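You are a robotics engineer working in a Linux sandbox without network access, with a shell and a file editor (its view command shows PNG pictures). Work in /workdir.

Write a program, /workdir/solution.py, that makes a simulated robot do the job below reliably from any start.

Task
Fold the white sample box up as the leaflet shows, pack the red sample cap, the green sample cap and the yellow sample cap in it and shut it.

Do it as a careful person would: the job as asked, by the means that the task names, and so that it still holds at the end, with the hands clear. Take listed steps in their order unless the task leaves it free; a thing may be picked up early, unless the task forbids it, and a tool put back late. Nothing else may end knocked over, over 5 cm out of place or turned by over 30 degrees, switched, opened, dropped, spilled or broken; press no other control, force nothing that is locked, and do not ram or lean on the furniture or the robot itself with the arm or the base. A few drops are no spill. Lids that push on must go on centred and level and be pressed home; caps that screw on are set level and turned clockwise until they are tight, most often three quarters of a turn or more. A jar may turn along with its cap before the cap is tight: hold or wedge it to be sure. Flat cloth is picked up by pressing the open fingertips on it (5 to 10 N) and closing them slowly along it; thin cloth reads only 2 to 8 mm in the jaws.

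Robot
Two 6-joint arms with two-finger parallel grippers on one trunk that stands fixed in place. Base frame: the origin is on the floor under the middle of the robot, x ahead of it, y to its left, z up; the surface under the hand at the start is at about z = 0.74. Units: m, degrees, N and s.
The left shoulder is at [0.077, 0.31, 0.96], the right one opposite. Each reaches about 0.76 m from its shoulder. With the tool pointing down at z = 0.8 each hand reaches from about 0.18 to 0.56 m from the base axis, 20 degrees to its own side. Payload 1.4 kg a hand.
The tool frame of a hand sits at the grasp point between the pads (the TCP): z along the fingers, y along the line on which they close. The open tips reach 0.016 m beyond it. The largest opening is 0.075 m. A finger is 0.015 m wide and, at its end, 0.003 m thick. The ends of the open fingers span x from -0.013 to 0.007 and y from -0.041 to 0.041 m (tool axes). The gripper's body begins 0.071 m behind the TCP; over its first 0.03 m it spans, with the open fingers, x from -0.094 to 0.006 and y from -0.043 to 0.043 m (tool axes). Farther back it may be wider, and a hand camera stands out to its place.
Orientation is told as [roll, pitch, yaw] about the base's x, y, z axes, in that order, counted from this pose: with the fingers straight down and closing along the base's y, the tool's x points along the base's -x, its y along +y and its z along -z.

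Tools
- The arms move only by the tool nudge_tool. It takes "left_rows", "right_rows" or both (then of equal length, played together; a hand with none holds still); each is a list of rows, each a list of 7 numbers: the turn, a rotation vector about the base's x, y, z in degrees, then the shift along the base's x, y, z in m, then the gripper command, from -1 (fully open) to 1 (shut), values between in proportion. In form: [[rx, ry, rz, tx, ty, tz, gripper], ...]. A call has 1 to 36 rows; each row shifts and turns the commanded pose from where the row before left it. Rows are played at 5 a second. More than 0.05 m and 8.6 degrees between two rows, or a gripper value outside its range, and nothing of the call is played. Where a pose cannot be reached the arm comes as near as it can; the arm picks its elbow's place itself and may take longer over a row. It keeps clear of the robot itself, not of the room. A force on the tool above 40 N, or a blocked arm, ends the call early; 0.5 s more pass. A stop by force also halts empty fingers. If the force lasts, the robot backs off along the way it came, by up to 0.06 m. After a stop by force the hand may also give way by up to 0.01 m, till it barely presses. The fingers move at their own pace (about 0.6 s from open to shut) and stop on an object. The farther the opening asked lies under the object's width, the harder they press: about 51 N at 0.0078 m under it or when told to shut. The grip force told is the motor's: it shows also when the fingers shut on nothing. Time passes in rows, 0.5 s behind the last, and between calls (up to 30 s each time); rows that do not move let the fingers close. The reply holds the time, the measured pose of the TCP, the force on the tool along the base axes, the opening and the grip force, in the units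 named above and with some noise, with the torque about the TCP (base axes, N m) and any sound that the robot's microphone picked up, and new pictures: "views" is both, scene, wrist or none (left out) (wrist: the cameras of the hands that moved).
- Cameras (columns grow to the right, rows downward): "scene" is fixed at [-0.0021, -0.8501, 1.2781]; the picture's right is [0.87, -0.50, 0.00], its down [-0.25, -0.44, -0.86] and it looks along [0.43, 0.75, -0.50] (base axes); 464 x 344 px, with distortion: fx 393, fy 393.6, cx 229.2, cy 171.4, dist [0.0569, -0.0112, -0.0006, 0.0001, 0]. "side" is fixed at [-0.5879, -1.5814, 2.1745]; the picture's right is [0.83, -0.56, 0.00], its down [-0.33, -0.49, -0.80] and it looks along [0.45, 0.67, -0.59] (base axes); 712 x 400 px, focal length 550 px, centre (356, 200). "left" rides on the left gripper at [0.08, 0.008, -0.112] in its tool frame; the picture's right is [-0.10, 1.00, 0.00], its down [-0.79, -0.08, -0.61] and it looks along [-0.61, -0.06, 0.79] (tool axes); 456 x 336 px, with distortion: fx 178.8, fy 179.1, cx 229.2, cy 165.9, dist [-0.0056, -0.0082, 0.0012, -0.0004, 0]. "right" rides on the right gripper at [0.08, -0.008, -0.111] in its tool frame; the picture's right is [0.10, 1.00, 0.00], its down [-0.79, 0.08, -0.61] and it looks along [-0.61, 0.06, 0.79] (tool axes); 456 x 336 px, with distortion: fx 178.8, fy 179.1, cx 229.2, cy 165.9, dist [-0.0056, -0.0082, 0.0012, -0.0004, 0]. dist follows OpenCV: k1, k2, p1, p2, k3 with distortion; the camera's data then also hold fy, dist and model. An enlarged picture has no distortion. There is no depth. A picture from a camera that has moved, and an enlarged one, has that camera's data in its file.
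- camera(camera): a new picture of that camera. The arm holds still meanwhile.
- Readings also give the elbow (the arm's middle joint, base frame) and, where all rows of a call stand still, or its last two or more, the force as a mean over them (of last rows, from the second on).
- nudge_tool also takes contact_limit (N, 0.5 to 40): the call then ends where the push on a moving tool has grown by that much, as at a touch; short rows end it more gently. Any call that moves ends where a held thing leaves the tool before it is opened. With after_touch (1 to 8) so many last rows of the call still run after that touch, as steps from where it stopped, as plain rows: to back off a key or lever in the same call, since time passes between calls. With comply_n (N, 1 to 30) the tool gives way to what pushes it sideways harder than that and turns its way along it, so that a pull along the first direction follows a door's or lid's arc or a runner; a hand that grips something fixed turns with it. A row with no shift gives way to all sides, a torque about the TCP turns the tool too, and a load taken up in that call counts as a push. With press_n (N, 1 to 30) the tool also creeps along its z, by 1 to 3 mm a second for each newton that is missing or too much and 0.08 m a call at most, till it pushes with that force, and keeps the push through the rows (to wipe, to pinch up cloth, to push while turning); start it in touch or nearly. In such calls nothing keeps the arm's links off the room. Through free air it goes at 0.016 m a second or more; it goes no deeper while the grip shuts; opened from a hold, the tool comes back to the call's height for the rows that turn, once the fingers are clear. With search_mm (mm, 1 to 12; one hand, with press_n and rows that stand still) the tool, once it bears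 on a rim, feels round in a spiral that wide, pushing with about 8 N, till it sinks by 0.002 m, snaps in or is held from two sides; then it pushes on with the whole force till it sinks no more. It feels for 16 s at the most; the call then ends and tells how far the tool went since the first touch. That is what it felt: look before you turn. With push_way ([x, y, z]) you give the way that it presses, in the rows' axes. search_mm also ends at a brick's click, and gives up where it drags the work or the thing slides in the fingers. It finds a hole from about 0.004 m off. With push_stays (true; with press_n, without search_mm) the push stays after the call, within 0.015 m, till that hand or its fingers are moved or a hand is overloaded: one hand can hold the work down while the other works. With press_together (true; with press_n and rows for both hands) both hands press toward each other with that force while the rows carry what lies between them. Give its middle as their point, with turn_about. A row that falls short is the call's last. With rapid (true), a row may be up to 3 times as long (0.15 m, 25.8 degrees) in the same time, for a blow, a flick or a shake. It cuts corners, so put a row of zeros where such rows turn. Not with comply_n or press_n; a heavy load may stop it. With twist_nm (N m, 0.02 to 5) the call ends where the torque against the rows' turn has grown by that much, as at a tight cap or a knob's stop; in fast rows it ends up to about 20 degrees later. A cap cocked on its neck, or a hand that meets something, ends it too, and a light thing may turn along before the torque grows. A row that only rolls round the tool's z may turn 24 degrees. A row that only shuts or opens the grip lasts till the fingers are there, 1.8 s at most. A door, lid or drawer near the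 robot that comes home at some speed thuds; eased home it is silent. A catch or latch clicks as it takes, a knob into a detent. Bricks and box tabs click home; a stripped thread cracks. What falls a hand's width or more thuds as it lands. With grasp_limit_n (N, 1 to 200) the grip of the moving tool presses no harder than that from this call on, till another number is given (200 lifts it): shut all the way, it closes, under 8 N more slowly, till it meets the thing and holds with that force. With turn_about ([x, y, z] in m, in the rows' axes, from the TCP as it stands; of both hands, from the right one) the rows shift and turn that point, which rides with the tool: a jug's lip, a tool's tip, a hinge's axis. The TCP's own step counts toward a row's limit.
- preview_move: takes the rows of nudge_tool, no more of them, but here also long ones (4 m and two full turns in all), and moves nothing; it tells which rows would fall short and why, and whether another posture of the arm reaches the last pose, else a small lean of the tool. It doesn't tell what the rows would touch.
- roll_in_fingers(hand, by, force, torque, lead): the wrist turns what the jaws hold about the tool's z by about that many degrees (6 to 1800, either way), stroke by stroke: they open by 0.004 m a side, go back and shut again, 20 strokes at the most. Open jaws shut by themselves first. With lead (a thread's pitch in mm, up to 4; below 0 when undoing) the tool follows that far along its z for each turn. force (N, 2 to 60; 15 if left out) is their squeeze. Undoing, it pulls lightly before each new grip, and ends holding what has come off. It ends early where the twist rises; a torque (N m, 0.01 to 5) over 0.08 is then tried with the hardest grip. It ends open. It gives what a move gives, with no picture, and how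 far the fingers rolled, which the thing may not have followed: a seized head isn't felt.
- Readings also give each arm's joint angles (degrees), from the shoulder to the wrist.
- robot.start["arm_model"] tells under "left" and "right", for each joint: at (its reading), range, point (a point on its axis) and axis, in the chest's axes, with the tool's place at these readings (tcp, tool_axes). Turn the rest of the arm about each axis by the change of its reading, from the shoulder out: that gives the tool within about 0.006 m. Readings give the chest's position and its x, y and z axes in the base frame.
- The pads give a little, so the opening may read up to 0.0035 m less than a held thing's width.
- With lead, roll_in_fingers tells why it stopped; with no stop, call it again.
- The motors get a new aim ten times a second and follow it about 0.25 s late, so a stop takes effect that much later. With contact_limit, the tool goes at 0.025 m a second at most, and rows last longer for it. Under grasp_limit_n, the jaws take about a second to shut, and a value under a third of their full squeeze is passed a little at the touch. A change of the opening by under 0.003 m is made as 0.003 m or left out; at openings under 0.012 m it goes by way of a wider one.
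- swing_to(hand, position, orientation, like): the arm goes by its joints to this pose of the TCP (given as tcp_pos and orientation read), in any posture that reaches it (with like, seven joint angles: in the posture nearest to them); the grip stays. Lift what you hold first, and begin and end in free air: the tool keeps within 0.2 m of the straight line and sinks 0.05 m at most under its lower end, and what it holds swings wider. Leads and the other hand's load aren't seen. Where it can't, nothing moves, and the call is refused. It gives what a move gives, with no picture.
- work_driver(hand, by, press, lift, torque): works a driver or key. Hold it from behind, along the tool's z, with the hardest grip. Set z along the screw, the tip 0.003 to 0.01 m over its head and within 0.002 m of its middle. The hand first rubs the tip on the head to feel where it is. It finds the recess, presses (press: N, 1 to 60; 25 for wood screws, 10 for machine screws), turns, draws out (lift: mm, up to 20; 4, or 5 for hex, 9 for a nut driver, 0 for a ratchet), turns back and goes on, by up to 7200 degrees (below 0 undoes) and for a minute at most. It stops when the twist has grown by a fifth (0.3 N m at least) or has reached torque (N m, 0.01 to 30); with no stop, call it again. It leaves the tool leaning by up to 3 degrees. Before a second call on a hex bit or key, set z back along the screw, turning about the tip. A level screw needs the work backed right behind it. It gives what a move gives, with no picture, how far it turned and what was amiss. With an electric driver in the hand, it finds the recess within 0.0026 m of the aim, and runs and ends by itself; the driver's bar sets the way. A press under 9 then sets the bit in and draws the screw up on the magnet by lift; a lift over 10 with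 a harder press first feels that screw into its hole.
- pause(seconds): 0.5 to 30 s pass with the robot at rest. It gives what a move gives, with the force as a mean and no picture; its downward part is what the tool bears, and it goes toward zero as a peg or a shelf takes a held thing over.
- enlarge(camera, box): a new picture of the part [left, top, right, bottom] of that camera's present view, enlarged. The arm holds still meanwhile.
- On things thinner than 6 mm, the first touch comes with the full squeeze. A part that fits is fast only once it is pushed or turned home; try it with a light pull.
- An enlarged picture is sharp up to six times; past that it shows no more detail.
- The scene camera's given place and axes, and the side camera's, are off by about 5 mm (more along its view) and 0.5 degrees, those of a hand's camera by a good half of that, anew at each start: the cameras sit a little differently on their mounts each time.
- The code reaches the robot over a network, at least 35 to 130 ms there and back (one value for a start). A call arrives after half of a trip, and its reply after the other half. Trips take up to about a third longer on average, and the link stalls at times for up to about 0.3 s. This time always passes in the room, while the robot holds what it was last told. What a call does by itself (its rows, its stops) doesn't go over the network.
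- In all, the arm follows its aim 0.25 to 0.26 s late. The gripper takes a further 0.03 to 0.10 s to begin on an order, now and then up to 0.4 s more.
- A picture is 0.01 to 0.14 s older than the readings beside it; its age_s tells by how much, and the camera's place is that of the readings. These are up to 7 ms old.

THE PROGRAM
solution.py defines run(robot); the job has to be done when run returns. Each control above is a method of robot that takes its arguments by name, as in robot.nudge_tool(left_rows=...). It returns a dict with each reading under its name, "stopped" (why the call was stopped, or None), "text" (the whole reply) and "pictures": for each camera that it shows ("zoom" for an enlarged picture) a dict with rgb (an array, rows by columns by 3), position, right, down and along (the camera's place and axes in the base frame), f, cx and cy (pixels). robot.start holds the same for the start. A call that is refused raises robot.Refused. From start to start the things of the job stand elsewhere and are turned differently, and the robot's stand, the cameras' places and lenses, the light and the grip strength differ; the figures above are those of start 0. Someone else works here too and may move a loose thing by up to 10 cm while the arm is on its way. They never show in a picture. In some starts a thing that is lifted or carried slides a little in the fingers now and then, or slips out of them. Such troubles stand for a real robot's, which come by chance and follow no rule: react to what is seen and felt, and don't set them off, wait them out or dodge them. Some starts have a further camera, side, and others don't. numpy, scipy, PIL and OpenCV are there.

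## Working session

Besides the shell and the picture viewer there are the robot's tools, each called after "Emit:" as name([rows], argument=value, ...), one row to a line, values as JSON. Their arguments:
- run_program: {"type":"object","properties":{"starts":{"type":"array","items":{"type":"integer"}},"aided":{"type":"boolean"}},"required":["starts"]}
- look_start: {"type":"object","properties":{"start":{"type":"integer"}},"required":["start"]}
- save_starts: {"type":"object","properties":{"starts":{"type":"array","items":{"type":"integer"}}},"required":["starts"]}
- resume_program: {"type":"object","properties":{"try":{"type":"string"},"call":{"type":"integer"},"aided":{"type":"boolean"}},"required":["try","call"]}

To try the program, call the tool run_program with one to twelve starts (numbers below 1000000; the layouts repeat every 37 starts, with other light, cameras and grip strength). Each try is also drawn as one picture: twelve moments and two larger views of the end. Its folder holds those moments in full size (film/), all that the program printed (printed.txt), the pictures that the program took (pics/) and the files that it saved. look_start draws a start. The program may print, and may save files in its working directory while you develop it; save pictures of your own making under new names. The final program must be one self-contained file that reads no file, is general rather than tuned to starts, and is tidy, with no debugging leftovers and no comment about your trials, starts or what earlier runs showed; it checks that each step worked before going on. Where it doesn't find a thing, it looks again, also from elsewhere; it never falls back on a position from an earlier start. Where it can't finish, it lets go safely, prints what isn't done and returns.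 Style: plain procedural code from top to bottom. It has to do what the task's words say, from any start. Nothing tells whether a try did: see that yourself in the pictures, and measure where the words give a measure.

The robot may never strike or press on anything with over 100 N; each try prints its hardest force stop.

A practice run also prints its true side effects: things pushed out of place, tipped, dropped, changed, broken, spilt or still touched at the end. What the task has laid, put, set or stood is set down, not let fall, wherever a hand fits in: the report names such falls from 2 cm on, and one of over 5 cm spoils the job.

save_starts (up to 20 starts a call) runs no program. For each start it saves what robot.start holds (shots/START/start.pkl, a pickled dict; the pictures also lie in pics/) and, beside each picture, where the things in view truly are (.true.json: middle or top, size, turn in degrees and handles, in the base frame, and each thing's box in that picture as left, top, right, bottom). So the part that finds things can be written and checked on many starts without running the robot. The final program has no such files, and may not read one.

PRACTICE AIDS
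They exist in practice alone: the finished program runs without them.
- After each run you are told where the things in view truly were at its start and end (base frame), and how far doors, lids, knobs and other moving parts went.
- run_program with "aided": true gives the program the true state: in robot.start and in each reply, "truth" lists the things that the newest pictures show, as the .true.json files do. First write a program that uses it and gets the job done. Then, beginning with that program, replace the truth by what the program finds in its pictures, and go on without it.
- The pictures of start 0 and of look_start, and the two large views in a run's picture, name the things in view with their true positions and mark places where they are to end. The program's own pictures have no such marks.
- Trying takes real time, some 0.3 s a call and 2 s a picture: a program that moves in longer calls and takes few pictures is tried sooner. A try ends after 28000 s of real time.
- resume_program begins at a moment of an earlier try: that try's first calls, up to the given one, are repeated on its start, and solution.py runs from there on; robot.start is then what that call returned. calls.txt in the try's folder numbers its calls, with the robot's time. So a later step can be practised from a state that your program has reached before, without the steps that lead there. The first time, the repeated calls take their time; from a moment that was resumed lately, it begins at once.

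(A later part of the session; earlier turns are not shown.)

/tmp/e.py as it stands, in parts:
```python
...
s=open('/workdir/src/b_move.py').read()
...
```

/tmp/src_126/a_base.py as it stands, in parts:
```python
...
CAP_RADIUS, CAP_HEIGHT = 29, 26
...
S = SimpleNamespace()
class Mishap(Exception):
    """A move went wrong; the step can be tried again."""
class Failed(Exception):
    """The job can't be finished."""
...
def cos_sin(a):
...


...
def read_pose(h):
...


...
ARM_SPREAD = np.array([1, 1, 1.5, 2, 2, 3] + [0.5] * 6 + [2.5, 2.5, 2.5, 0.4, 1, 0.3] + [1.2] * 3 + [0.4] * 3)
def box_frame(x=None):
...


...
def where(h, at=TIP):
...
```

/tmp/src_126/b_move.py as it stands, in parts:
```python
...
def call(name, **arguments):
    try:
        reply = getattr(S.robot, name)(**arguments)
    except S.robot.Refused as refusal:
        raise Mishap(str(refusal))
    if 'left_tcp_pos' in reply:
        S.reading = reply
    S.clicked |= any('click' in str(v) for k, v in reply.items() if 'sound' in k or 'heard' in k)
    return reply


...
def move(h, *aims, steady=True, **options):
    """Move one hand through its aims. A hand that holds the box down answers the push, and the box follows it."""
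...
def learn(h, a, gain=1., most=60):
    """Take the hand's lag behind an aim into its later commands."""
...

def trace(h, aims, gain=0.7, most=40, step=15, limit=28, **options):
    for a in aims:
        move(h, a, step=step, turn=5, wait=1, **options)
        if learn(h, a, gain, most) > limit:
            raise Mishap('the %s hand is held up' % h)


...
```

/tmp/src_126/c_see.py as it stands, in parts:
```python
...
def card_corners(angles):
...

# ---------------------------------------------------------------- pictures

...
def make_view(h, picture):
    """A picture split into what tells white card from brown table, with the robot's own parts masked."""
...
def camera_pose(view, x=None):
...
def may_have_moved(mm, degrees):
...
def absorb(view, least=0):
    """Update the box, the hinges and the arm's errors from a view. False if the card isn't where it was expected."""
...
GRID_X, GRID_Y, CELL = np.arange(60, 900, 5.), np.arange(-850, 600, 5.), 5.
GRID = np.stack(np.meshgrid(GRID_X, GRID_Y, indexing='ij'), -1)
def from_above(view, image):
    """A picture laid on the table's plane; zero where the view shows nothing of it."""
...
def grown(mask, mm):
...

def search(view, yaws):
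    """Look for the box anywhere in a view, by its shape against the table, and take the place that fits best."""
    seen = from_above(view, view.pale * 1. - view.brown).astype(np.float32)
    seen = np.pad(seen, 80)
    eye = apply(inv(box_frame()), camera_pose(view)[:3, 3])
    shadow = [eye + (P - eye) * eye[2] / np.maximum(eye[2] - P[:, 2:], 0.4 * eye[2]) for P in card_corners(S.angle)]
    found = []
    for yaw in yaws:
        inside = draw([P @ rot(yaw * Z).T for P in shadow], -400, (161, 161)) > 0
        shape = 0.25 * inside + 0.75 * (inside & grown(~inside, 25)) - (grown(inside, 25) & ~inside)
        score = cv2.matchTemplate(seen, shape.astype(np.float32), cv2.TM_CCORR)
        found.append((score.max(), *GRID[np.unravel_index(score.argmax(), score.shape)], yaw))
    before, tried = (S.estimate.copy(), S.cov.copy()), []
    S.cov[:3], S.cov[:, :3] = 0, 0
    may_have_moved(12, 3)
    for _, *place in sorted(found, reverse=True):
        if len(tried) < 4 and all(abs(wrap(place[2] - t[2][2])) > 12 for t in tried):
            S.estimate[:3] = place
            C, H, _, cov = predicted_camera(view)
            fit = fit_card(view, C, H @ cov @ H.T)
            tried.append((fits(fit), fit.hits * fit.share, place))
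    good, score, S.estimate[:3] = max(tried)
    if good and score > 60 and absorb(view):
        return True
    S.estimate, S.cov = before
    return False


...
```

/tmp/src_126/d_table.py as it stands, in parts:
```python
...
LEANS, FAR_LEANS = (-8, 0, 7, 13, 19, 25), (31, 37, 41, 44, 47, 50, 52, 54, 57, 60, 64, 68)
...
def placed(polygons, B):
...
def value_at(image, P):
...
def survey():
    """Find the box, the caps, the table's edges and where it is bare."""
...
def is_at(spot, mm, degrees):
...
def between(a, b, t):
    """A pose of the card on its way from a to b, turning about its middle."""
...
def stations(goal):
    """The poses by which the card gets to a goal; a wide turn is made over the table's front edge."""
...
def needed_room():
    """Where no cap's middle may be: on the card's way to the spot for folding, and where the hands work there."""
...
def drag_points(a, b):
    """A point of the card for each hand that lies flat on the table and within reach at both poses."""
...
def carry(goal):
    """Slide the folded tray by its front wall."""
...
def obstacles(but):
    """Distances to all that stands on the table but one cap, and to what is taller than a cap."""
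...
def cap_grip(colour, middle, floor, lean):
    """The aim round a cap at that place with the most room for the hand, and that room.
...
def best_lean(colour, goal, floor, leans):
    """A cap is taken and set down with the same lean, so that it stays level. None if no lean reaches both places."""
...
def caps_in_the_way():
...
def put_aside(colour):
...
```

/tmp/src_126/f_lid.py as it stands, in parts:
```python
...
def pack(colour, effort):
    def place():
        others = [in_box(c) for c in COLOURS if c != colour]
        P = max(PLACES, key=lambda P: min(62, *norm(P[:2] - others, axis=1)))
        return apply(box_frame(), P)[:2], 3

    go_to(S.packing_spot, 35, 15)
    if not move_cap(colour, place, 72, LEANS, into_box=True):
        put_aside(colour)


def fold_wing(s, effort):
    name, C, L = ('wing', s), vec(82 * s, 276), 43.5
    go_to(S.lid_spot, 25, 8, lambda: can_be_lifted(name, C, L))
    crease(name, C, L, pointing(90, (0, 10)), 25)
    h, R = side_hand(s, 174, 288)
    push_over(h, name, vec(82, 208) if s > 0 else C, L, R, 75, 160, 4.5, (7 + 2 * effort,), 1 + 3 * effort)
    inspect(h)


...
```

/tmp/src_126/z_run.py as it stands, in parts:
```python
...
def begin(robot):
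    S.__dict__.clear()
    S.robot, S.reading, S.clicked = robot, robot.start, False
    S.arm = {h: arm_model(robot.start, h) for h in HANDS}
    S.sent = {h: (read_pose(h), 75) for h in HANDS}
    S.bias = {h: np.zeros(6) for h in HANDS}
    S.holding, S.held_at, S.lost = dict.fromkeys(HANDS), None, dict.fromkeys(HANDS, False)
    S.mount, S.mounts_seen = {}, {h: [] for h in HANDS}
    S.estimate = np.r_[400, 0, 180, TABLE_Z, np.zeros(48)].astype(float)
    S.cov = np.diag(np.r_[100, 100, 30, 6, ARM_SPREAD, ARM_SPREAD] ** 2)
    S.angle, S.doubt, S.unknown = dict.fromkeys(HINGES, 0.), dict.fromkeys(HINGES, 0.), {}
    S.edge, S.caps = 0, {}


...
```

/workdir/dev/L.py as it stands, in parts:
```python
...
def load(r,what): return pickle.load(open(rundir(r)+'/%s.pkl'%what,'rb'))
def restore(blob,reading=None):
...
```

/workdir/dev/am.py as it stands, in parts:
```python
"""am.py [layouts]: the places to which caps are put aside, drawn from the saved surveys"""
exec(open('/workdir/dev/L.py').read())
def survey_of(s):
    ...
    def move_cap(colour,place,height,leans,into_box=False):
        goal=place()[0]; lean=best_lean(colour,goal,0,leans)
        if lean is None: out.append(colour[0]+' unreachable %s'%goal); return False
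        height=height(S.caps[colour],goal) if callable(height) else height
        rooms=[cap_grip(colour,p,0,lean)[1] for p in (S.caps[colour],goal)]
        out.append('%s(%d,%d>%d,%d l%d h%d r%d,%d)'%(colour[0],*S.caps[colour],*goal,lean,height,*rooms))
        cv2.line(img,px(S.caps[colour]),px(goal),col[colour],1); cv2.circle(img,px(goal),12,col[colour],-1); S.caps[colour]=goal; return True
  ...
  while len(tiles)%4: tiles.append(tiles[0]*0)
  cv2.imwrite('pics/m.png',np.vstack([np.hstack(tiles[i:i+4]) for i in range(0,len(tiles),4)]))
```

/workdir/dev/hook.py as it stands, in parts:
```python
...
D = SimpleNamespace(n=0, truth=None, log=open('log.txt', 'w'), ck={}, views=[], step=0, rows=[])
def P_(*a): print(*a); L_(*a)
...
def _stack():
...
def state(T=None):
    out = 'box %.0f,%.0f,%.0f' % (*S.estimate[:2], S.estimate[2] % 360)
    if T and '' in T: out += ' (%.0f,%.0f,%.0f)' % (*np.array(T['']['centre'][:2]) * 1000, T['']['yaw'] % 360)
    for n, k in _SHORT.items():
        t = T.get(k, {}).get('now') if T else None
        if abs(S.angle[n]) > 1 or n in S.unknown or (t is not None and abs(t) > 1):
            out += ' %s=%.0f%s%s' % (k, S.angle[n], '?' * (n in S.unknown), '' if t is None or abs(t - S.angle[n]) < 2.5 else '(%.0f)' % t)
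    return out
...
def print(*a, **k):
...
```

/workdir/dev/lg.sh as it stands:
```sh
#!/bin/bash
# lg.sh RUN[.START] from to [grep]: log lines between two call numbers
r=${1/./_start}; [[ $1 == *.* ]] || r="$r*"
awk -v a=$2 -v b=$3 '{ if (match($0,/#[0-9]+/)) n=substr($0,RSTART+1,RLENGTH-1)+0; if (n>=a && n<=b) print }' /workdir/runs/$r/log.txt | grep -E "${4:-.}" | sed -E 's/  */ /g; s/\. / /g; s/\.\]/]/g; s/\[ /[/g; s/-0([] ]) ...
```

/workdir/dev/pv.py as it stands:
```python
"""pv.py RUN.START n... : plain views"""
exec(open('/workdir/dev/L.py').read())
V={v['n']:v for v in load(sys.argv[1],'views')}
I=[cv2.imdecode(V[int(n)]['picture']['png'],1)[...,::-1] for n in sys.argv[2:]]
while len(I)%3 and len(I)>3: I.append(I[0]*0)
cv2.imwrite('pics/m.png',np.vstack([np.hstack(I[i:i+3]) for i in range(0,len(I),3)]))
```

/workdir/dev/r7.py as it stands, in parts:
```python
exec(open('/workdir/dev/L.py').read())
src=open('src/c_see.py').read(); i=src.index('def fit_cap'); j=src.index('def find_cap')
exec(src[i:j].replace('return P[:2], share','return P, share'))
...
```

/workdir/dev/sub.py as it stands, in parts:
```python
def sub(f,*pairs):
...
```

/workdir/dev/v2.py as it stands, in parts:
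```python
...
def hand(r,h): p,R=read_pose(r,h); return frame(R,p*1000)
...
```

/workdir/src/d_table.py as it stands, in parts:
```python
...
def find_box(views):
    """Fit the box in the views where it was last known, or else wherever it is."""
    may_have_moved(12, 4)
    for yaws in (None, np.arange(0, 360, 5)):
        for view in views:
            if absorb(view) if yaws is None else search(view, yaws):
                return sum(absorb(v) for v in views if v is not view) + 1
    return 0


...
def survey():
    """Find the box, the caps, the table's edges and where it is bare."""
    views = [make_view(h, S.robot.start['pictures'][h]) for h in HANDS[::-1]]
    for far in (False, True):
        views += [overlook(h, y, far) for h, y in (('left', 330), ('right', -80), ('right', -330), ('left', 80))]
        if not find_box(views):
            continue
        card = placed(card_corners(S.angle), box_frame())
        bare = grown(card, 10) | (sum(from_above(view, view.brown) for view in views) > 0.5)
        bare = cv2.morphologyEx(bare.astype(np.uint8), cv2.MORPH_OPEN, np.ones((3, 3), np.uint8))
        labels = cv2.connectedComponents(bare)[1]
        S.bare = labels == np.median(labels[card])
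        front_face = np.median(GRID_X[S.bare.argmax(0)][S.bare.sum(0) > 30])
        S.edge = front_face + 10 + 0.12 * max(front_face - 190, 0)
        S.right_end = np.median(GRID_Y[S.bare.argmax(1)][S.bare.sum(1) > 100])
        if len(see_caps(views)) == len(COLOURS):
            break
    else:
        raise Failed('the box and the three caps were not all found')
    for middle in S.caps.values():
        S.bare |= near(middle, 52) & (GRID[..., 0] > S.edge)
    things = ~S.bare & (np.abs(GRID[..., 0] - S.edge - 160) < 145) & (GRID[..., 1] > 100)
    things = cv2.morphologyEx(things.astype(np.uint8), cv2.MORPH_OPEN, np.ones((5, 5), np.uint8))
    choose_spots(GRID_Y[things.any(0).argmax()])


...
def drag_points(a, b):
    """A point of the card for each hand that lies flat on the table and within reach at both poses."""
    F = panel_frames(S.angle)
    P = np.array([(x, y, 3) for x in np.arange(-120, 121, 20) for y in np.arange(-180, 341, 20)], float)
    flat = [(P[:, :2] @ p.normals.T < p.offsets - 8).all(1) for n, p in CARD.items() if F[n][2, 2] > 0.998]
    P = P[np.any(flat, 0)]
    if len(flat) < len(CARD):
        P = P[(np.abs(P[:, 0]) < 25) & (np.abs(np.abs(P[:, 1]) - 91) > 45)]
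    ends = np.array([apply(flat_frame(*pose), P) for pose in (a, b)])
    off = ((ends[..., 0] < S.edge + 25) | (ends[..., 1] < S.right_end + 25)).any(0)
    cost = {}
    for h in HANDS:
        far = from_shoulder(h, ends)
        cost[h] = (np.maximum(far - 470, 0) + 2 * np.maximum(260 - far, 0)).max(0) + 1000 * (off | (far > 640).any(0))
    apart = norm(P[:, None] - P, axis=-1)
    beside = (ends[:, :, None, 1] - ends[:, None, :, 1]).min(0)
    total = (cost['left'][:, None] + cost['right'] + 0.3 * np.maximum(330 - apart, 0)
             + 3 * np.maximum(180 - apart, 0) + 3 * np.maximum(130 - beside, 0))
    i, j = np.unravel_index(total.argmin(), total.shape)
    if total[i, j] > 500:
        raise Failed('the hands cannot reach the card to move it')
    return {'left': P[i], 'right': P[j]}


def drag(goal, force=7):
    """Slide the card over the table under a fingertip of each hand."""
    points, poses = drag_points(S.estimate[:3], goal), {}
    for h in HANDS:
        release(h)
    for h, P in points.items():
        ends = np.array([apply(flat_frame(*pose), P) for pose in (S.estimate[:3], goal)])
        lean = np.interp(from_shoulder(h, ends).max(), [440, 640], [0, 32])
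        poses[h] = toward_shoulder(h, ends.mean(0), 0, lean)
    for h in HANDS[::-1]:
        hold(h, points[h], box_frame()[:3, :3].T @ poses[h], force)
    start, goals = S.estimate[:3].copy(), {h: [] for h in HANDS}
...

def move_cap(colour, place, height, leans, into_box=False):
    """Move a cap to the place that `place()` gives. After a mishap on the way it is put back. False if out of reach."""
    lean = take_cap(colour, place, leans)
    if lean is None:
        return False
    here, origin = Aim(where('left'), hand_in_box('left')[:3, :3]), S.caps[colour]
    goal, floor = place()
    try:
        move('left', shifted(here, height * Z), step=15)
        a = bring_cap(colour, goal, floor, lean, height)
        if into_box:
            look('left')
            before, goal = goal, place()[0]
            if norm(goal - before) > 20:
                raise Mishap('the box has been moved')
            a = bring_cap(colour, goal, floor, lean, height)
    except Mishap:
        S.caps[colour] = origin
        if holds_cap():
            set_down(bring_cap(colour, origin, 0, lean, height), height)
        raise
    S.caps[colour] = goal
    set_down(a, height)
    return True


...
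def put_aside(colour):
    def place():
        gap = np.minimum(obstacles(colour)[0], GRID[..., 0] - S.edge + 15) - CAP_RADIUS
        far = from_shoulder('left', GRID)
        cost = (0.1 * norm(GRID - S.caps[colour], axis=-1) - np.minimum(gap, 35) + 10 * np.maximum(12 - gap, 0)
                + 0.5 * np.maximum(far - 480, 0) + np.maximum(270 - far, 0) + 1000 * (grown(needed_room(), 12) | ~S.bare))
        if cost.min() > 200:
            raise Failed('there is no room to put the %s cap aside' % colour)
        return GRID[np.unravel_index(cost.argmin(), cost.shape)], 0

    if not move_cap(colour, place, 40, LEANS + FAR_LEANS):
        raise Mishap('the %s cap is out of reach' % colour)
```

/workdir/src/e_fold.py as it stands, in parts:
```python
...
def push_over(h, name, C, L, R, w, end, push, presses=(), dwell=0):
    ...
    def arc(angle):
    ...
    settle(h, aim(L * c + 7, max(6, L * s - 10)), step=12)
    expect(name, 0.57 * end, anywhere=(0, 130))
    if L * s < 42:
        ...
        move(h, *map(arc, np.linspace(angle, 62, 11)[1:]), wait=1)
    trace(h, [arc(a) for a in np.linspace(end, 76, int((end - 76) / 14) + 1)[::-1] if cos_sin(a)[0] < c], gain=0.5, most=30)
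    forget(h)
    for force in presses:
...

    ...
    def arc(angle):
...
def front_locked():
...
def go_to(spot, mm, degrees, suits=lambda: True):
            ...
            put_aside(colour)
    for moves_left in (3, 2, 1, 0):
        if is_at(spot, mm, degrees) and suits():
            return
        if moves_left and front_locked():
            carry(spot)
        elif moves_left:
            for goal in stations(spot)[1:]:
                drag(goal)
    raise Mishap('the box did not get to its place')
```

```bash
cd /workdir; W=150 dev/lg.sh 126.34 51 90 "drag|lag" | sed -E 's/go_to\///; s/<lambda>\///' | head -40; python3 dev/pv.py 126.34 70 871
```

```text
 #52 drag/hold/travel r [-120 119 75] w0 F[-1 -1 0]
#54 SEE r drag/hold/look/glance ok 139/1.00 box 335,-142,149 (333,-141,148)
 #55 drag/hold r [-121 121 12] w0 F[2 1 0]
 #56 drag/hold r [-119 121 2] w0 F[1 0 2]
 #57 drag/hold r [-119 122 1] w0 F[0 0 6]
 #58 drag/hold/travel l [19 -181 75] w0 F[1 0 0]
#60 SEE l drag/hold/look/glance ok 174/0.97 box 335,-144,148 (333,-141,148)
 #61 drag/hold l [19 -181 15] w0 F[-1 0 0] r [-119 121 1] w0 F[0 0 8]
 #62 drag/hold l [21 -181 3] w0 F[1 1 1] r [-119 120 1] w0 F[0 1 6]
 #63 drag/hold l [21 -181 2] w0 F[0 -1 7]
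 #64 drag l [19 -183 2] w0 F[-2 -2 5] r [-87 124 -2] w0 F[6 1 7]
 lag l [0.5 2.6 0.9] aim [20 -180 3]
 lag r [-33.1 -4.2 4.5] aim [-120 120 3]
 #65 drag l [20 -182 2] w0 F[-3 -1 6] r [-111 121 -2] w0 F[6 0 7]
 #66 drag l [19 -183 2] w0 F[0 -1 7] r [-110 121 -2] w0 F[-1 -1 4]
 #67 drag l [19 -183 5] w0 F[-2 2 0] r [-111 122 -1] w0 F[3 0 0]
 #68 drag l [20 -182 89] w0 F[1 -1 0] r [-119 120 89] w0 F[3 1 -1]
#70 SEE r drag/look/glance ok 55/1.00 box 336,-196,155 (330,-156,155)
 #71 drag/hold/travel r [-120 120 72] w0 F[0 0 -1]
#73 SEE r drag/hold/look/glance ok 127/1.00 box 331,-158,155 (330,-156,155)
 #74 drag/hold r [-122 119 13] w0 F[0 0 -1]
 #75 drag/hold r [-120 121 3] w0 F[1 0 2]
 #76 drag/hold r [-120 120 2] w0 F[0 0 8]
 #77 drag/hold/travel l [20 -180 72] w0 F[0 1 -1]
#79 SEE l drag/hold/look/glance ok 175/0.95 box 331,-158,155 (330,-156,155)
 #80 drag/hold l [19 -180 14] w0 F[0 0 1] r [-120 120 2] w0 F[0 0 6]
 #81 drag/hold l [20 -180 3] w0 F[-1 1 3] r [-120 120 2] w0 F[-1 0 7]
 #82 drag/hold l [20 -180 2] w0 F[-1 1 6]
 #83 drag l [19 -182 2] w0 F[-2 -1 5] r [-78 128 2] w0 F[6 1 8]
 lag l [1.4 2.5 0.7] aim [20 -180 3]
 lag r [-42.5 -7.7 1.4] aim [-120 120 3]
 #84 drag l [20 -181 2] w0 F[-2 -3 6] r [-106 122 1] w0 F[7 1 10]
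 #85 drag l [20 -182 2] w0 F[-1 0 7] r [-104 123 1] w0 F[-1 0 8]
 #86 drag l [20 -182 3] w0 F[-1 0 1] r [-115 122 2] w0 F[2 1 0]
 #87 drag l [20 -182 90] w0 F[0 1 0] r [-119 121 89] w0 F[0 0 0]
#89 SEE r drag/look/glance ok 54/0.98 box 344,-189,159 (337,-164,158)
 #90 drag/hold/travel r [-120 121 72] w0 F[0 0 0]
```

View /workdir/runs/126_start34/film.png

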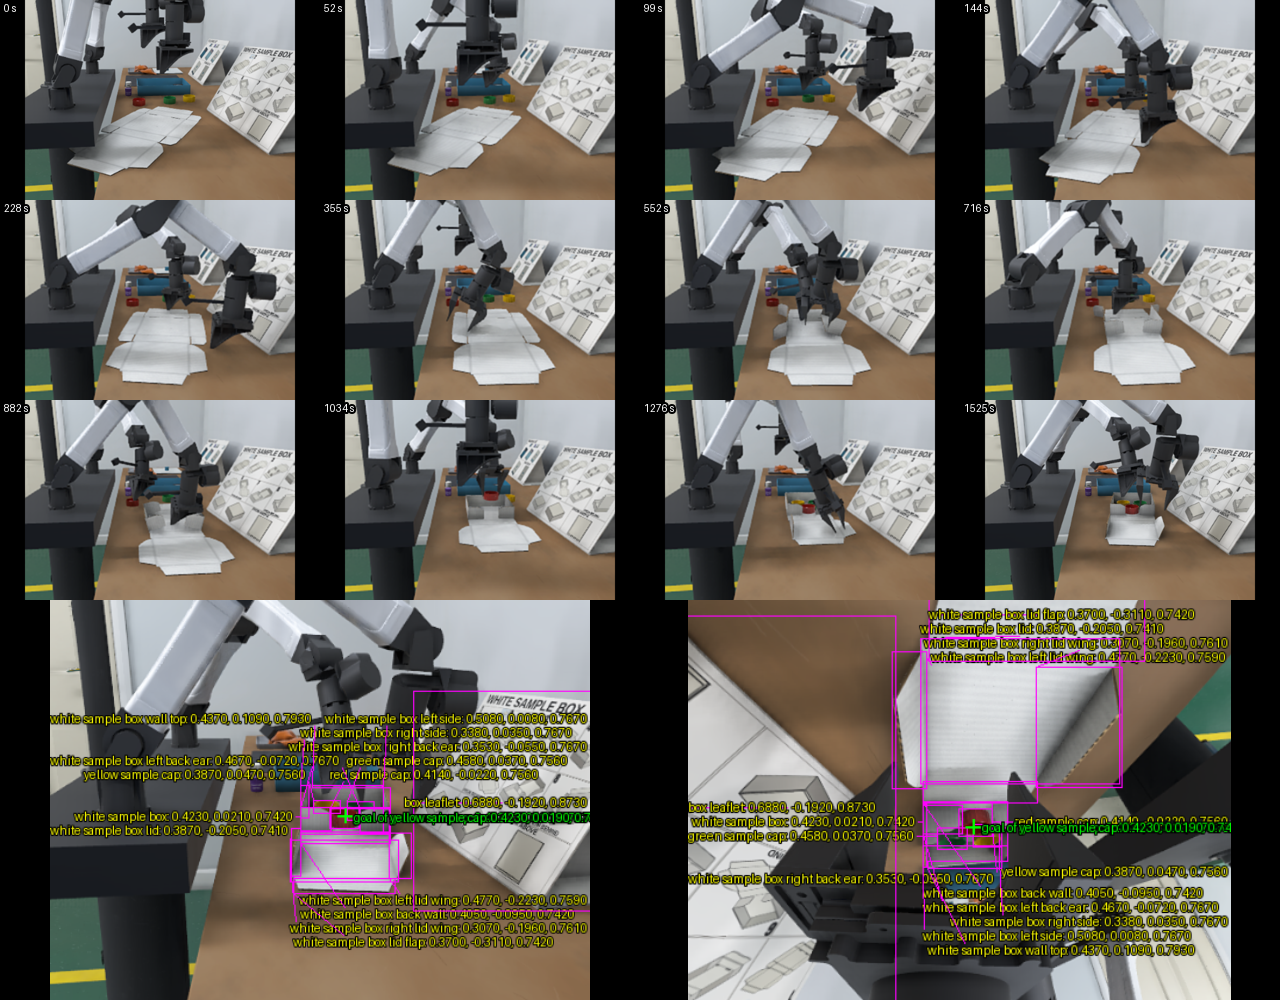

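```bash
cd /workdir; cat > dev/x14.py <<'E'
_play0 = play
def play(*a, **k):
    st=_stack()
    on = 'push_over' in st and 'travel' not in st and 'settle' not in st
    _play0(*a, **k, **(dict(views='both') if on else {}))
    if on:
        T=D.truth
        def c(k): return (np.array(T[k]['centre'][:2])*1000).round(0) if k in T else ''
        def F(h): return (np.array(S.reading[h+'_contact_force']) @ box_frame()[:3, :3]).round(0)
        P_(' '.join(map(str,['r', where('right').round(0), F('right'), 'l', F('left'), (read_pose('left')[:2,3]).round(0), '|', *['%s=%.0f' % (k, T[k]['now']) for k in ('llw','l') if k in T], c(''), '%.1f' % T['']['yaw'] if '' in T else '', c('l')])).replace('. ',' ').replace('.]',']').replace('  ',' ').replace('  ',' ').replace('[ ','['))
def do_job():
    fold_wing(-1, 0); P_(state(D.truth))
    if S.angle['wing', -1] < 90: fold_wing(-1, 1); P_(state(D.truth))
E
python3 dev/build.py from=126.34:v844 quiet extra=dev/x14.py
```

```text
resume 126_start34 call 844
```

Emit:
resume_program(try="126_start34", call=844, aided=true)

```text
start 34: the program ran to its end; ended at 1383 s after 52 calls; force stops 0; side effects: none; picture: runs/127_start34/film.png
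truly, at the start (base frame, m): white sample box middle [0.333, -0.141, 0.741], turned 148.0 degrees; red sample cap middle [0.284, 0.113, 0.753], turned -127.0 degrees; white sample box inside top [0.332, -0.143, 0.743], turned 148.0 degrees; green sample cap middle [0.428, 0.134, 0.753], turned -1.0 degrees; yellow sample cap middle [0.525, 0.158, 0.753], turned -4.0 degrees; white sample box left side middle [0.429, -0.2, 0.741], turned to -0.0 degrees (shut 90.0, open 0.0); white sample box back wall middle [0.272, -0.241, 0.741], turned to -0.0 degrees (shut 90.0, open 0.0); white sample box left back ear middle [0.368, -0.299, 0.741], turned to 0.0 degrees (shut 90.0, open 0.0); white sample box right side middle [0.238, -0.083, 0.741], turned to 0.0 degrees (shut 90.0, open 0.0); white sample box front wall middle [0.395, -0.041, 0.741], turned to -0.0 degrees (shut 90.0, open 0.0); white sample box left front ear middle [0.49, -0.1, 0.741], turned to -0.0 degrees (shut 90.0, open 0.0); white sample box right back ear middle [0.177, -0.182, 0.741], turned to 0.0 degrees (shut 90.0, open 0.0); white sample box wall top middle [0.41, -0.017, 0.741], turned to -0.0 degrees (shut 90.0, open 0.0); white sample box right front ear middle [0.299, 0.017, 0.741], turned to -0.0 degrees (shut 90.0, open 0.0); white sample box lid middle [0.213, -0.337, 0.741], turned to -0.0 degrees (shut 90.0, open 0.0); white sample box inner wall middle [0.425, 0.008, 0.741], turned to -0.0 degrees (shut 90.0, open 0.0)
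truly, at the end (base frame, m): white sample box middle [0.408, 0.025, 0.742], turned 174.0 degrees; red sample cap middle [0.403, -0.019, 0.756], turned -138.0 degrees; white sample box inside top [0.408, 0.023, 0.743], turned 174.0 degrees; green sample cap middle [0.446, 0.042, 0.756], turned 29.0 degrees; yellow sample cap middle [0.374, 0.05, 0.756], turned -27.0 degrees; white sample box left lid wing middle [0.474, -0.215, 0.76], turned to 69.2 degrees (shut 90.0, open 0.0); white sample box right back ear middle [0.342, -0.056, 0.767], turned to 93.4 degrees (shut 90.0, open 0.0); white sample box right lid wing middle [0.305, -0.199, 0.761], turned to 94.8 degrees (shut 90.0, open 0.0); white sample box back wall middle [0.396, -0.092, 0.742], turned to -0.0 degrees (shut 90.0, open 0.0); white sample box lid middle [0.386, -0.203, 0.741], turned to 0.0 degrees (shut 90.0, open 0.0); white sample box lid flap middle [0.375, -0.31, 0.742], turned to 0.4 degrees (shut 90.0, open 0.0); white sample box left back ear middle [0.457, -0.066, 0.767], turned to 95.7 degrees (shut 90.0, open 0.0); white sample box right side middle [0.322, 0.033, 0.767], turned to 91.0 degrees (shut 90.0, open 0.0); white sample box left side middle [0.494, 0.017, 0.767], turned to 90.5 degrees (shut 90.0, open 0.0); box leaflet middle [0.688, -0.192, 0.873], turned -83.0 degrees; white sample box wall top middle [0.417, 0.113, 0.793], turned to 81.7 degrees (shut 90.0, open 0.0)
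truly, parts that move: white sample box left side turns from 90 (shut) to 0 (open) degrees: -0 at the start, -0 to 161.4 on the way, 90.5 at the end; white sample box back wall turns from 90 (shut) to 0 (open) degrees: -0 at the start, -8.5 to 2.9 on the way, -0 at the end; white sample box left back ear turns from 90 (shut) to 0 (open) degrees: 0 at the start, -78.9 to 165.7 on the way, 95.7 at the end; white sample box right side turns from 90 (shut) to 0 (open) degrees: 0 at the start, 0 to 160.9 on the way, 91 at the end; white sample box front wall turns from 90 (shut) to 0 (open) degrees: -0 at the start, -1.3 to 90.7 on the way, 89.5 at the end; white sample box left front ear turns from 90 (shut) to 0 (open) degrees: -0 at the start, -78.9 to 172 on the way, 89.6 at the end; white sample box right back ear turns from 90 (shut) to 0 (open) degrees: 0 at the start, -77.9 to 172 on the way, 93.4 at the end; white sample box wall top turns from 90 (shut) to 0 (open) degrees: -0 at the start, -0 to 98.1 on the way, 81.7 at the end
] l [0 -2 15] [358 -131] | llw=11 l=0 [399 30] 178.0 [392 -199]
r [-93 275 7] [-1 0 3] l [-1 -1 14] [358 -131] | llw=11 l=0 [399 30] 178.0 [392 -199]
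r [-84 275 7] [-4 -1 3] l [4 -1 18] [361 -129] | llw=11 l=0 [399 30] 178.0 [392 -199]
r [-69 280 25] [-7 1 -2] l [4 -0 17] [360 -130] | llw=36 l=0 [403 28] 177.0 [389 -201]
r [-66 281 28] [-5 2 -2] l [3 -2 17] [359 -131] | llw=43 l=0 [405 27] 176.0 [388 -202]
r [-51 280 39] [-5 3 0] l [2 -2 17] [359 -131] | llw=68 l=0 [405 27] 176.0 [388 -202]
r [-35 275 40] [-5 2 1] l [3 -2 18] [359 -131] | llw=92 l=0 [405 27] 176.0 [388 -202]
r [-30 276 39] [-5 2 4] l [3 -2 18] [359 -131] | llw=101 l=0 [405 27] 176.0 [388 -202]
r [-23 275 36] [-4 2 3] l [3 -1 18] [359 -131] | llw=114 l=0 [405 27] 176.0 [388 -202]
r [-21 275 30] [-5 1 5] l [4 -3 18] [359 -131] | llw=125 l=0 [405 27] 176.0 [388 -202]
r [-23 275 25] [-3 1 6] l [0 -1 15] [359 -131] | llw=127 l=0 [405 27] 176.0 [388 -202]
r [-31 276 19] [-4 0 3] l [1 -3 16] [358 -131] | llw=110 l=0 [405 27] 176.0 [388 -202]
r [-61 276 89] [-0 -0 -1] l [0 -1 14] [356 -132] | llw=67 l=0 [406 26] 175.0 [387 -202]
box 401,28,177 (406,26,175) rs=90 ls=90 rfe=90 rbe=94 lfe=90 lbe=96 fw=90 wt=82 iw=97 rlw=95 llw=67
r [-69 275 55] [-1 -1 -1] l [0 -0 13] [356 -132] | llw=67 l=0 [406 26] 175.0 [387 -202]
r [-67 276 31] [0 1 -1] l [0 -1 15] [356 -132] | llw=67 l=0 [406 26] 175.0 [387 -202]
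r [-47 276 30] [-2 -0 1] l [3 -1 17] [359 -131] | llw=86 l=0 [406 26] 175.0 [387 -202]
r [-44 276 31] [-2 -0 -1] l [3 -1 19] [359 -131] | llw=84 l=0 [406 26] 175.0 [387 -202]
r [-44 276 30] [-3 1 0] l [3 -2 17] [359 -131] | llw=84 l=0 [406 26] 175.0 [387 -202]
r [-41 275 35] [-3 1 -1] l [2 -1 18] [359 -131] | llw=92 l=0 [406 26] 175.0 [387 -203]
r [-33 274 39] [-3 0 0] l [3 -2 19] [359 -131] | llw=105 l=0 [406 26] 175.0 [387 -203]
r [-31 274 38] [-4 -0 0] l [2 -3 19] [359 -131] | llw=109 l=0 [406 26] 175.0 [387 -203]
r [-29 275 36] [-2 -1 1] l [2 -2 18] [359 -131] | llw=113 l=0 [406 26] 175.0 [387 -203]
r [-27 275 32] [-2 -0 2] l [2 -2 18] [359 -131] | llw=118 l=0 [406 26] 175.0 [387 -203]
r [-29 276 28] [-3 -1 3] l [2 -1 17] [358 -132] | llw=119 l=0 [406 26] 175.0 [387 -203]
r [-31 275 19] [-4 -1 6] l [2 -1 16] [357 -132] | llw=122 l=0 [406 26] 175.0 [387 -203]
r [-59 276 90] [-0 -0 -0] l [0 0 14] [355 -133] | llw=69 l=0 [408 25] 174.0 [386 -203]
box 406,25,175 (408,25,174) rs=90 ls=90 rfe=90 rbe=94 lfe=90 lbe=96 fw=90 wt=82 iw=97 rlw=95 llw=70
The box is folded, packed and shut.
calls 896 clock 1383.2
```

```bash
cd /workdir; for r in 126_start30 126_start31; do grep -B5 -A1 "STOP.*pinch" runs/$r/log.txt | sed -E 's/ +/ /g; s/\. / /g; s/fold_side\/crease\///' | cut -c1-130; done; python3 dev/q1.py 126_start30 136 137 | cut -c1-200 | head -24; W=130 dev/lg.sh 126.34 368 390 "fold_ear|lag" | tail -14
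```

```text
 #132 pinch r [-105 49 3.] w75 F[1 0 5.]
 #133 pinch r [-105 51 -1.] w74 F[ 5 0 22.]
 #134 pinch r [-110 50 -1.] w60 F[-1 -0 21.]
 #135 pinch r [-112 52 -2.] w56 F[-1 0 24.]
 #136 pinch r [-109 49 12.] w42 F[-2 1 16.]
#137 STOP pinch stopped in row 2 (right hand): the force on the tool passed its limit at 40 N (the reading
 #137 pinch r [-122 48 23.] w71 F[-1 -1 0.]
 lag r [-0.6 -0.5 1.1] aim [-69 50 13.]
 #143 pinch r [-105 49 3.] w74 F[ 2 -1 5.]
 #144 pinch r [-104 49 0.] w74 F[ 4 -1 21.]
 #145 pinch r [-110 49 -1.] w58 F[-0 -0 21.]
 #146 pinch r [-112 51 -1.] w55 F[-0 0 23.]
#147 STOP pinch stopped in row 7 (right hand): the arm was blocked (hand on something outside); the comman
 #147 pinch r [-117 50 21.] w34 F[0 0 1.]
136 nudge_tool fold_side/crease/pinch None
right 7 sum [ -4.1 -15.5  -0.3] [-75.7  -8.7  18.2] tcp [ 513.2 -223.9  764.7] [-26.7, -10.7, 90.6] q [13.5, 37.8, 0.0, 113.0, 0.8, 86.4, -73.7]
[[ -0.5  -1.7  -0.1  -8.7  -1.1   1.1]
 [ -0.8  -1.3  -0.4 -29.3  -3.1   5.3]
 [ -0.8  -1.4  -0.3 -49.8  -5.3   7.6]
 [ -0.8  -2.1  -0.1 -66.6  -7.4  10. ]
 [ -0.7  -3.6   0.2 -75.9  -8.7  13.4]
 [ -0.6  -5.4   0.4 -75.7  -8.7  18.2]
 [ -0.    0.    0.  -75.7  -8.7  18.2]]
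137 nudge_tool fold_side/crease/pinch stopped in row 2 (right hand): the force on the tool passed its limit at 40 N (the readings are from after the stop); the commanded pose is now the measured one
right 4 sum [  1.3 -14.2   0.6] [74.6 10.2 47.4] tcp [ 525.2 -224.   775. ] [-30.1, -10.2, 91.3] q [13.6, 37.2, 0.0, 112.9, -1.7, 87.5, -74.3]
[[ 0.4 -4.7  0.2 24.9  3.4 15.8]
 [ 0.4 -4.7  0.2 49.7  6.8 31.6]
 [ 0.4 -4.7  0.2 74.6 10.2 47.4]
 [-0.   0.   0.  74.6 10.2 47.4]]
 lag r [-0.9 -0.8 -2 ] aim [-145 79 65]
 #380 fold_ear l [39 -55 0] w0 F[1 -1 16] r [-146 78 33] w0 F[-1 -1 0]
 #381 fold_ear/trace l [39 -55 -1] w0 F[1 -1 17] r [-126 101 27] w0 F[-1 1 -1]
 lag r [-4.2 1 5.3] aim [-129 102 32]
 #382 fold_ear/trace l [40 -54 0] w0 F[1 -1 16] r [-102 123 31] w0 F[-1 -1 0]
 lag r [-0.3 4 0.9] aim [-102 126 32]
 #383 fold_ear/trace l [40 -55 -1] w0 F[1 -2 19] r [-82 132 32] w0 F[-1 0 -1]
 lag r [0.6 1.3 -0.2] aim [-81 133 32]
 #384 fold_ear/trace l [40 -54 0] w0 F[0 -1 18] r [-74 129 34] w0 F[-1 0 1]
 lag r [14.1 -0.5 -2 ] aim [-61 127 32]
 #385 fold_ear/trace l [41 -54 0] w0 F[1 -2 19] r [-69 121 36] w0 F[-3 2 0]
 lag r [23.6 -9.9 -4.3] aim [-46 111 32]
 #386 fold_ear/trace l [40 -54 1] w0 F[0 -3 20] r [-68 100 38] w0 F[-5 4 2]
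 lag r [28.4 -9.2 -6.1] aim [-40 90 32]
```

```bash
cd /workdir; cat > /tmp/ed.py <<'E'
exec(open('/workdir/dev/sub.py').read())
sub('b_move.py',
"""def trace(h, aims, gain=0.7, most=40, step=15, limit=28, **options):
    for a in aims:
        move(h, a, step=step, turn=5, wait=1, **options)
        if learn(h, a, gain, most) > limit:
            raise Mishap('the %s hand is held up' % h)
""",
'''def trace(h, aims, gain=0.7, most=40, limit=28, times=1):
    """Go from aim to aim against a load. While the hand lags far behind one, it pushes harder, up to so many times."""
    for a in aims:
        for _ in range(times):
            move(h, a, step=15, turn=5, wait=1)
            miss = learn(h, a, gain, most)
            if miss > limit:
                raise Mishap('the %s hand is held up' % h)
            if miss < 8:
                break
''')
sub('e_fold.py',
"""    trace(h, [arc(a) for a in np.linspace(end, 76, int((end - 76) / 14) + 1)[::-1] if cos_sin(a)[0] < c], gain=0.5, most=30)
""",
"""    for angle in np.linspace(76, end, int((end - 76) / 14) + 1):
        if cos_sin(angle)[0] < c:
            trace(h, [arc(angle)], gain=0.5, most=30, times=3 if angle > 100 else 1)
""",
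"""    for moves_left in (3, 2, 1, 0):
        if is_at(spot, mm, degrees) and suits():
            return
        if moves_left and front_locked():
            carry(spot)
        elif moves_left:
            for goal in stations(spot)[1:]:
                drag(goal)
""",
"""    for force in (7, 9, 12, 14, 0):
        if is_at(spot, mm, degrees) and suits():
            return
        if force and front_locked():
            carry(spot)
        elif force:
            for goal in stations(spot)[1:]:
                drag(goal, force)
""")
sub('f_lid.py', "160, 4.5, (7 + 2 * effort,)", "160, 4.5 + 0.5 * effort, (7 + 2 * effort,)",
"move_cap(colour, place, 72, LEANS, into_box=True)", "move_cap(colour, place, LEANS, into_box=True)")
sub('c_see.py',
"def search(view, yaws):", "def search(view):",
"    for yaw in yaws:\n", "    for yaw in np.arange(0, 360, 5):\n",
"    before, tried = (S.estimate.copy(), S.cov.copy()), []\n", "    tried = []\n",
"""    if good and score > 60 and absorb(view):
        return True
    S.estimate, S.cov = before
    return False
""", """    return good and score > 60 and absorb(view)
""")
sub('d_table.py',
'''    """Fit the box in the views where it was last known, or else wherever it is."""
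    may_have_moved(12, 4)
    for yaws in (None, np.arange(0, 360, 5)):
        for view in views:
            if absorb(view) if yaws is None else search(view, yaws):
                return sum(absorb(v) for v in views if v is not view) + 1
    return 0
''',
'''    """Fit the box where it was last known, or else wherever two views agree that it is."""
    may_have_moved(12, 4)
    before = S.estimate, S.cov, S.angle, S.doubt, S.unknown
    for first in [None] + views:
        S.estimate, S.cov, S.angle, S.doubt, S.unknown = [part.copy() for part in before]
        if (first is None or search(first)) and sum(absorb(view) for view in views if view is not first) > (first is None):
            return True
    S.estimate, S.cov, S.angle, S.doubt, S.unknown = before
    return False
''',
"""        views += [overlook(h, y, far) for h, y in (('left', 330), ('right', -80), ('right', -330), ('left', 80))]
""",
"""        views += [overlook(h, y, far) for h, y in (('left', 330), ('right', -80), ('right', -330), ('left', 80))]
        views += [] if far else [overlook('left', 120, True)]
""",
"""    for middle in S.caps.values():
        S.bare |= near""",
"""    weights = [norm(GRID - camera_pose(view)[:2, 3], axis=-1).clip(100) ** -4. for view in views]
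    S.bare &= grown(card, 10) | (sum(w * from_above(view, view.brown - 0.4) for w, view in zip(weights, views)) > 0)
    for middle in S.caps.values():
        S.bare |= near""",
'''    """A point of the card for each hand that lies flat on the table and within reach at both poses."""''',
'''    """A point of the card for each hand that lies flat on the table and within reach at both poses; or None."""''',
"""    if total[i, j] > 500:
        raise Failed('the hands cannot reach the card to move it')
    return {'left': P[i], 'right': P[j]}
""",
"""    return {'left': P[i], 'right': P[j]} if total[i, j] < 500 else None
""",
'''def drag(goal, force=7):
    """Slide the card over the table under a fingertip of each hand."""
    points, poses = drag_points(S.estimate[:3], goal), {}
''',
'''def drag(goal, force):
    """Slide the card over the table under a fingertip of each hand, as far toward a goal as they can take it at once."""
    poses = {}
    for _ in range(5):
        points = drag_points(S.estimate[:3], goal)
        if points:
            break
        goal = between(S.estimate[:3], goal, 0.6)
    else:
        raise Failed('the hands cannot reach the card to move it')
''',
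"def move_cap(colour, place, height, leans, into_box=False):", "def move_cap(colour, place, leans, into_box=False):",
"""    goal, floor = place()
    try:
""", """    goal, floor = place()
    height = 40 if value_at(obstacles(colour)[1], np.linspace(origin, goal, 30)).min() > CAP_RADIUS + 12 else 72
    try:
""",
"GRID[..., 0] - S.edge + 15) - CAP_RADIUS", "GRID[..., 0] - S.edge) - CAP_RADIUS",
"move_cap(colour, place, 40, LEANS + FAR_LEANS)", "move_cap(colour, place, LEANS + FAR_LEANS)")
sub('z_run.py', "np.r_[100, 100, 30, 6, ARM_SPREAD", "np.r_[0, 0, 0, 6, ARM_SPREAD")
E
python3 /tmp/ed.py; grep -n "trace(" src/*.py | cut -c1-140
cat > dev/sv.py <<'E'
"""sv.py RUN.START...: the survey again from the stored views, with the places for the caps"""
exec(open('/workdir/dev/L.py').read())
import time
def px(P): return (int((600-P[1])/CELL*2), int((900-P[0])/CELL*2))
tiles=[]
for r in sys.argv[1:]:
    V=[v for v in load(r,'views') if 'survey' in v['stack']]; n=[0]
    restore(V[0]['S'],V[0]['reading']); S.clicked=False; S.cov[:3,:3]=0
    def rgb_of(p): return dict(p,rgb=cv2.imdecode(p['png'],1))
    S.robot=types.SimpleNamespace(start={'pictures':{v['h']:rgb_of(v['picture']) for v in V[:2]}})
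    rest=V[2:]; T=V[0]['truth']
    def overlook(h,y,far=False):
        for v in rest:
            if v['h']==h and (v['reading'][h+'_tcp_pos'][0]>0.34)==far and abs(v['reading'][h+'_tcp_pos'][1]*1000-y)<60:
                S.reading=v['reading']; return make_view(h,rgb_of(v['picture']))
        v=[v for v in rest if v['h']==h][-1]; S.reading=v['reading']; w=make_view(h,rgb_of(v['picture'])); w.hidden[:]=1; return w
    t=time.time()
    try: survey()
    except Failed as e: print(r,e); continue
    img=np.zeros(GRID.shape[:2]+(3,),np.uint8); img[S.bare]=(60,110,150); img[needed_room()]+=np.array((60,40,0),np.uint8)
    img[placed(card_corners(S.angle),box_frame())]=235
    img=cv2.resize(img[::-1,::-1],None,fx=2,fy=2,interpolation=cv2.INTER_NEAREST); out=[]
    col=dict(red=(0,0,255),green=(0,200,0),yellow=(0,230,230))
    for c,m in S.caps.items(): cv2.circle(img,px(m),12,col[c],1)
    def move_cap(colour,place,leans,into_box=False):
        goal=place()[0]; lean=best_lean(colour,goal,0,leans)
        if lean is None: out.append(colour[0]+' unreachable %s'%goal); return False
        height = 40 if value_at(obstacles(colour)[1], np.linspace(S.caps[colour], goal, 30)).min() > CAP_RADIUS + 12 else 72
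        rooms=[cap_grip(colour,p,0,lean)[1] for p in (S.caps[colour],goal)]
        out.append('%s(%d,%d l%d h%d r%d,%d)'%(colour[0],*goal,lean,height,*rooms))
        cv2.line(img,px(S.caps[colour]),px(goal),col[colour],1); cv2.circle(img,px(goal),12,col[colour],-1); S.caps[colour]=goal; return True
    try:
        for _ in range(4):
            if caps_in_the_way(): put_aside(caps_in_the_way()[0])
    except (Failed,Mishap) as e: out.append(str(e))
    tr='(%.0f,%.0f,%.0f)'%(*np.array(T['']['centre'][:2])*1000,T['']['yaw']%360) if T and '' in T else ''
    print(r,'%.0fs box %.0f,%.0f,%.0f'%(time.time()-t,*S.estimate[:2],S.estimate[2]%360),tr,'e%d r%d lid%d'%(S.edge,S.right_end,S.lid_spot[1]),*out); cv2.putText(img,r,(5,45),0,.7,(255,255,255),2); tiles.append(img[20:290,:330])
while len(tiles)%4: tiles.append(tiles[0]*0)
cv2.imwrite('pics/m.png',np.vstack([np.hstack(tiles[i:i+4]) for i in range(0,len(tiles),4)]))
E
python3 dev/sv.py 126.28 126.27 110.12 110.17 114.20 110.15 110.5 126.34
```

```text
src/b_move.py:189:def trace(h, aims, gain=0.7, most=40, limit=28, times=1):
src/e_fold.py:111:            trace(h, [arc(angle)], gain=0.5, most=30, times=3 if angle > 100 else 1)
src/e_fold.py:189:    trace(h, [aim(a, 0, np.interp(a, [-40, 178], [0.3, 1.8 + 0.4 * effort])) for a in angles], most=30)
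src/e_fold.py:281:    trace(h, [*map(arc, (45, 60, 75, 88)), *(at_wall(*p) for p in over)], most=50)
src/f_lid.py:123:    trace('right', path, gain=0.6, most=30, limit=20)
126.28 20s box 456,-306,185 (467,-303,186) e278 r-700 lid-15 r(530,105 l13 h40 r22,18) g(330,265 l13 h72 r22,7) y(600,120 l37 h40 r19,7)
126.27 21s box 536,-198,133 (545,-194,133) e334 r-650 lid25 r(395,160 l0 h40 r22,21) g(480,160 l0 h40 r22,19) y(560,115 l31 h40 r22,22)
110.12 18s box 426,-186,224 (426,-192,223) e239 r-635 lid25 r(395,160 l7 h40 r22,18) y(515,160 l25 h40 r22,16)
110.17 12s box 380,-152,218 (388,-146,220) e228 r-550 lid30 g(475,160 l7 h40 r22,22)
114.20 14s box 449,-250,219 (460,-249,219) e278 r-490 lid30 r(360,160 l7 h40 r18,22) y(485,160 l25 h40 r21,22)
110.15 14s box 493,-203,163 (492,-201,164) e295 r-650 lid5 r(430,160 l0 h40 r22,19) g(530,140 l7 h40 r22,18)
110.5 13s box 447,-229,192 (454,-226,193) e289 r-650 lid15 r(370,160 l7 h72 r22,15) y(455,160 l7 h40 r22,16)
126.34 13s box 334,-144,148 (333,-141,148) e190 r-600 lid-15 r(305,160 l-8 h40 r20,22) g(430,160 l7 h40 r22,22)
```

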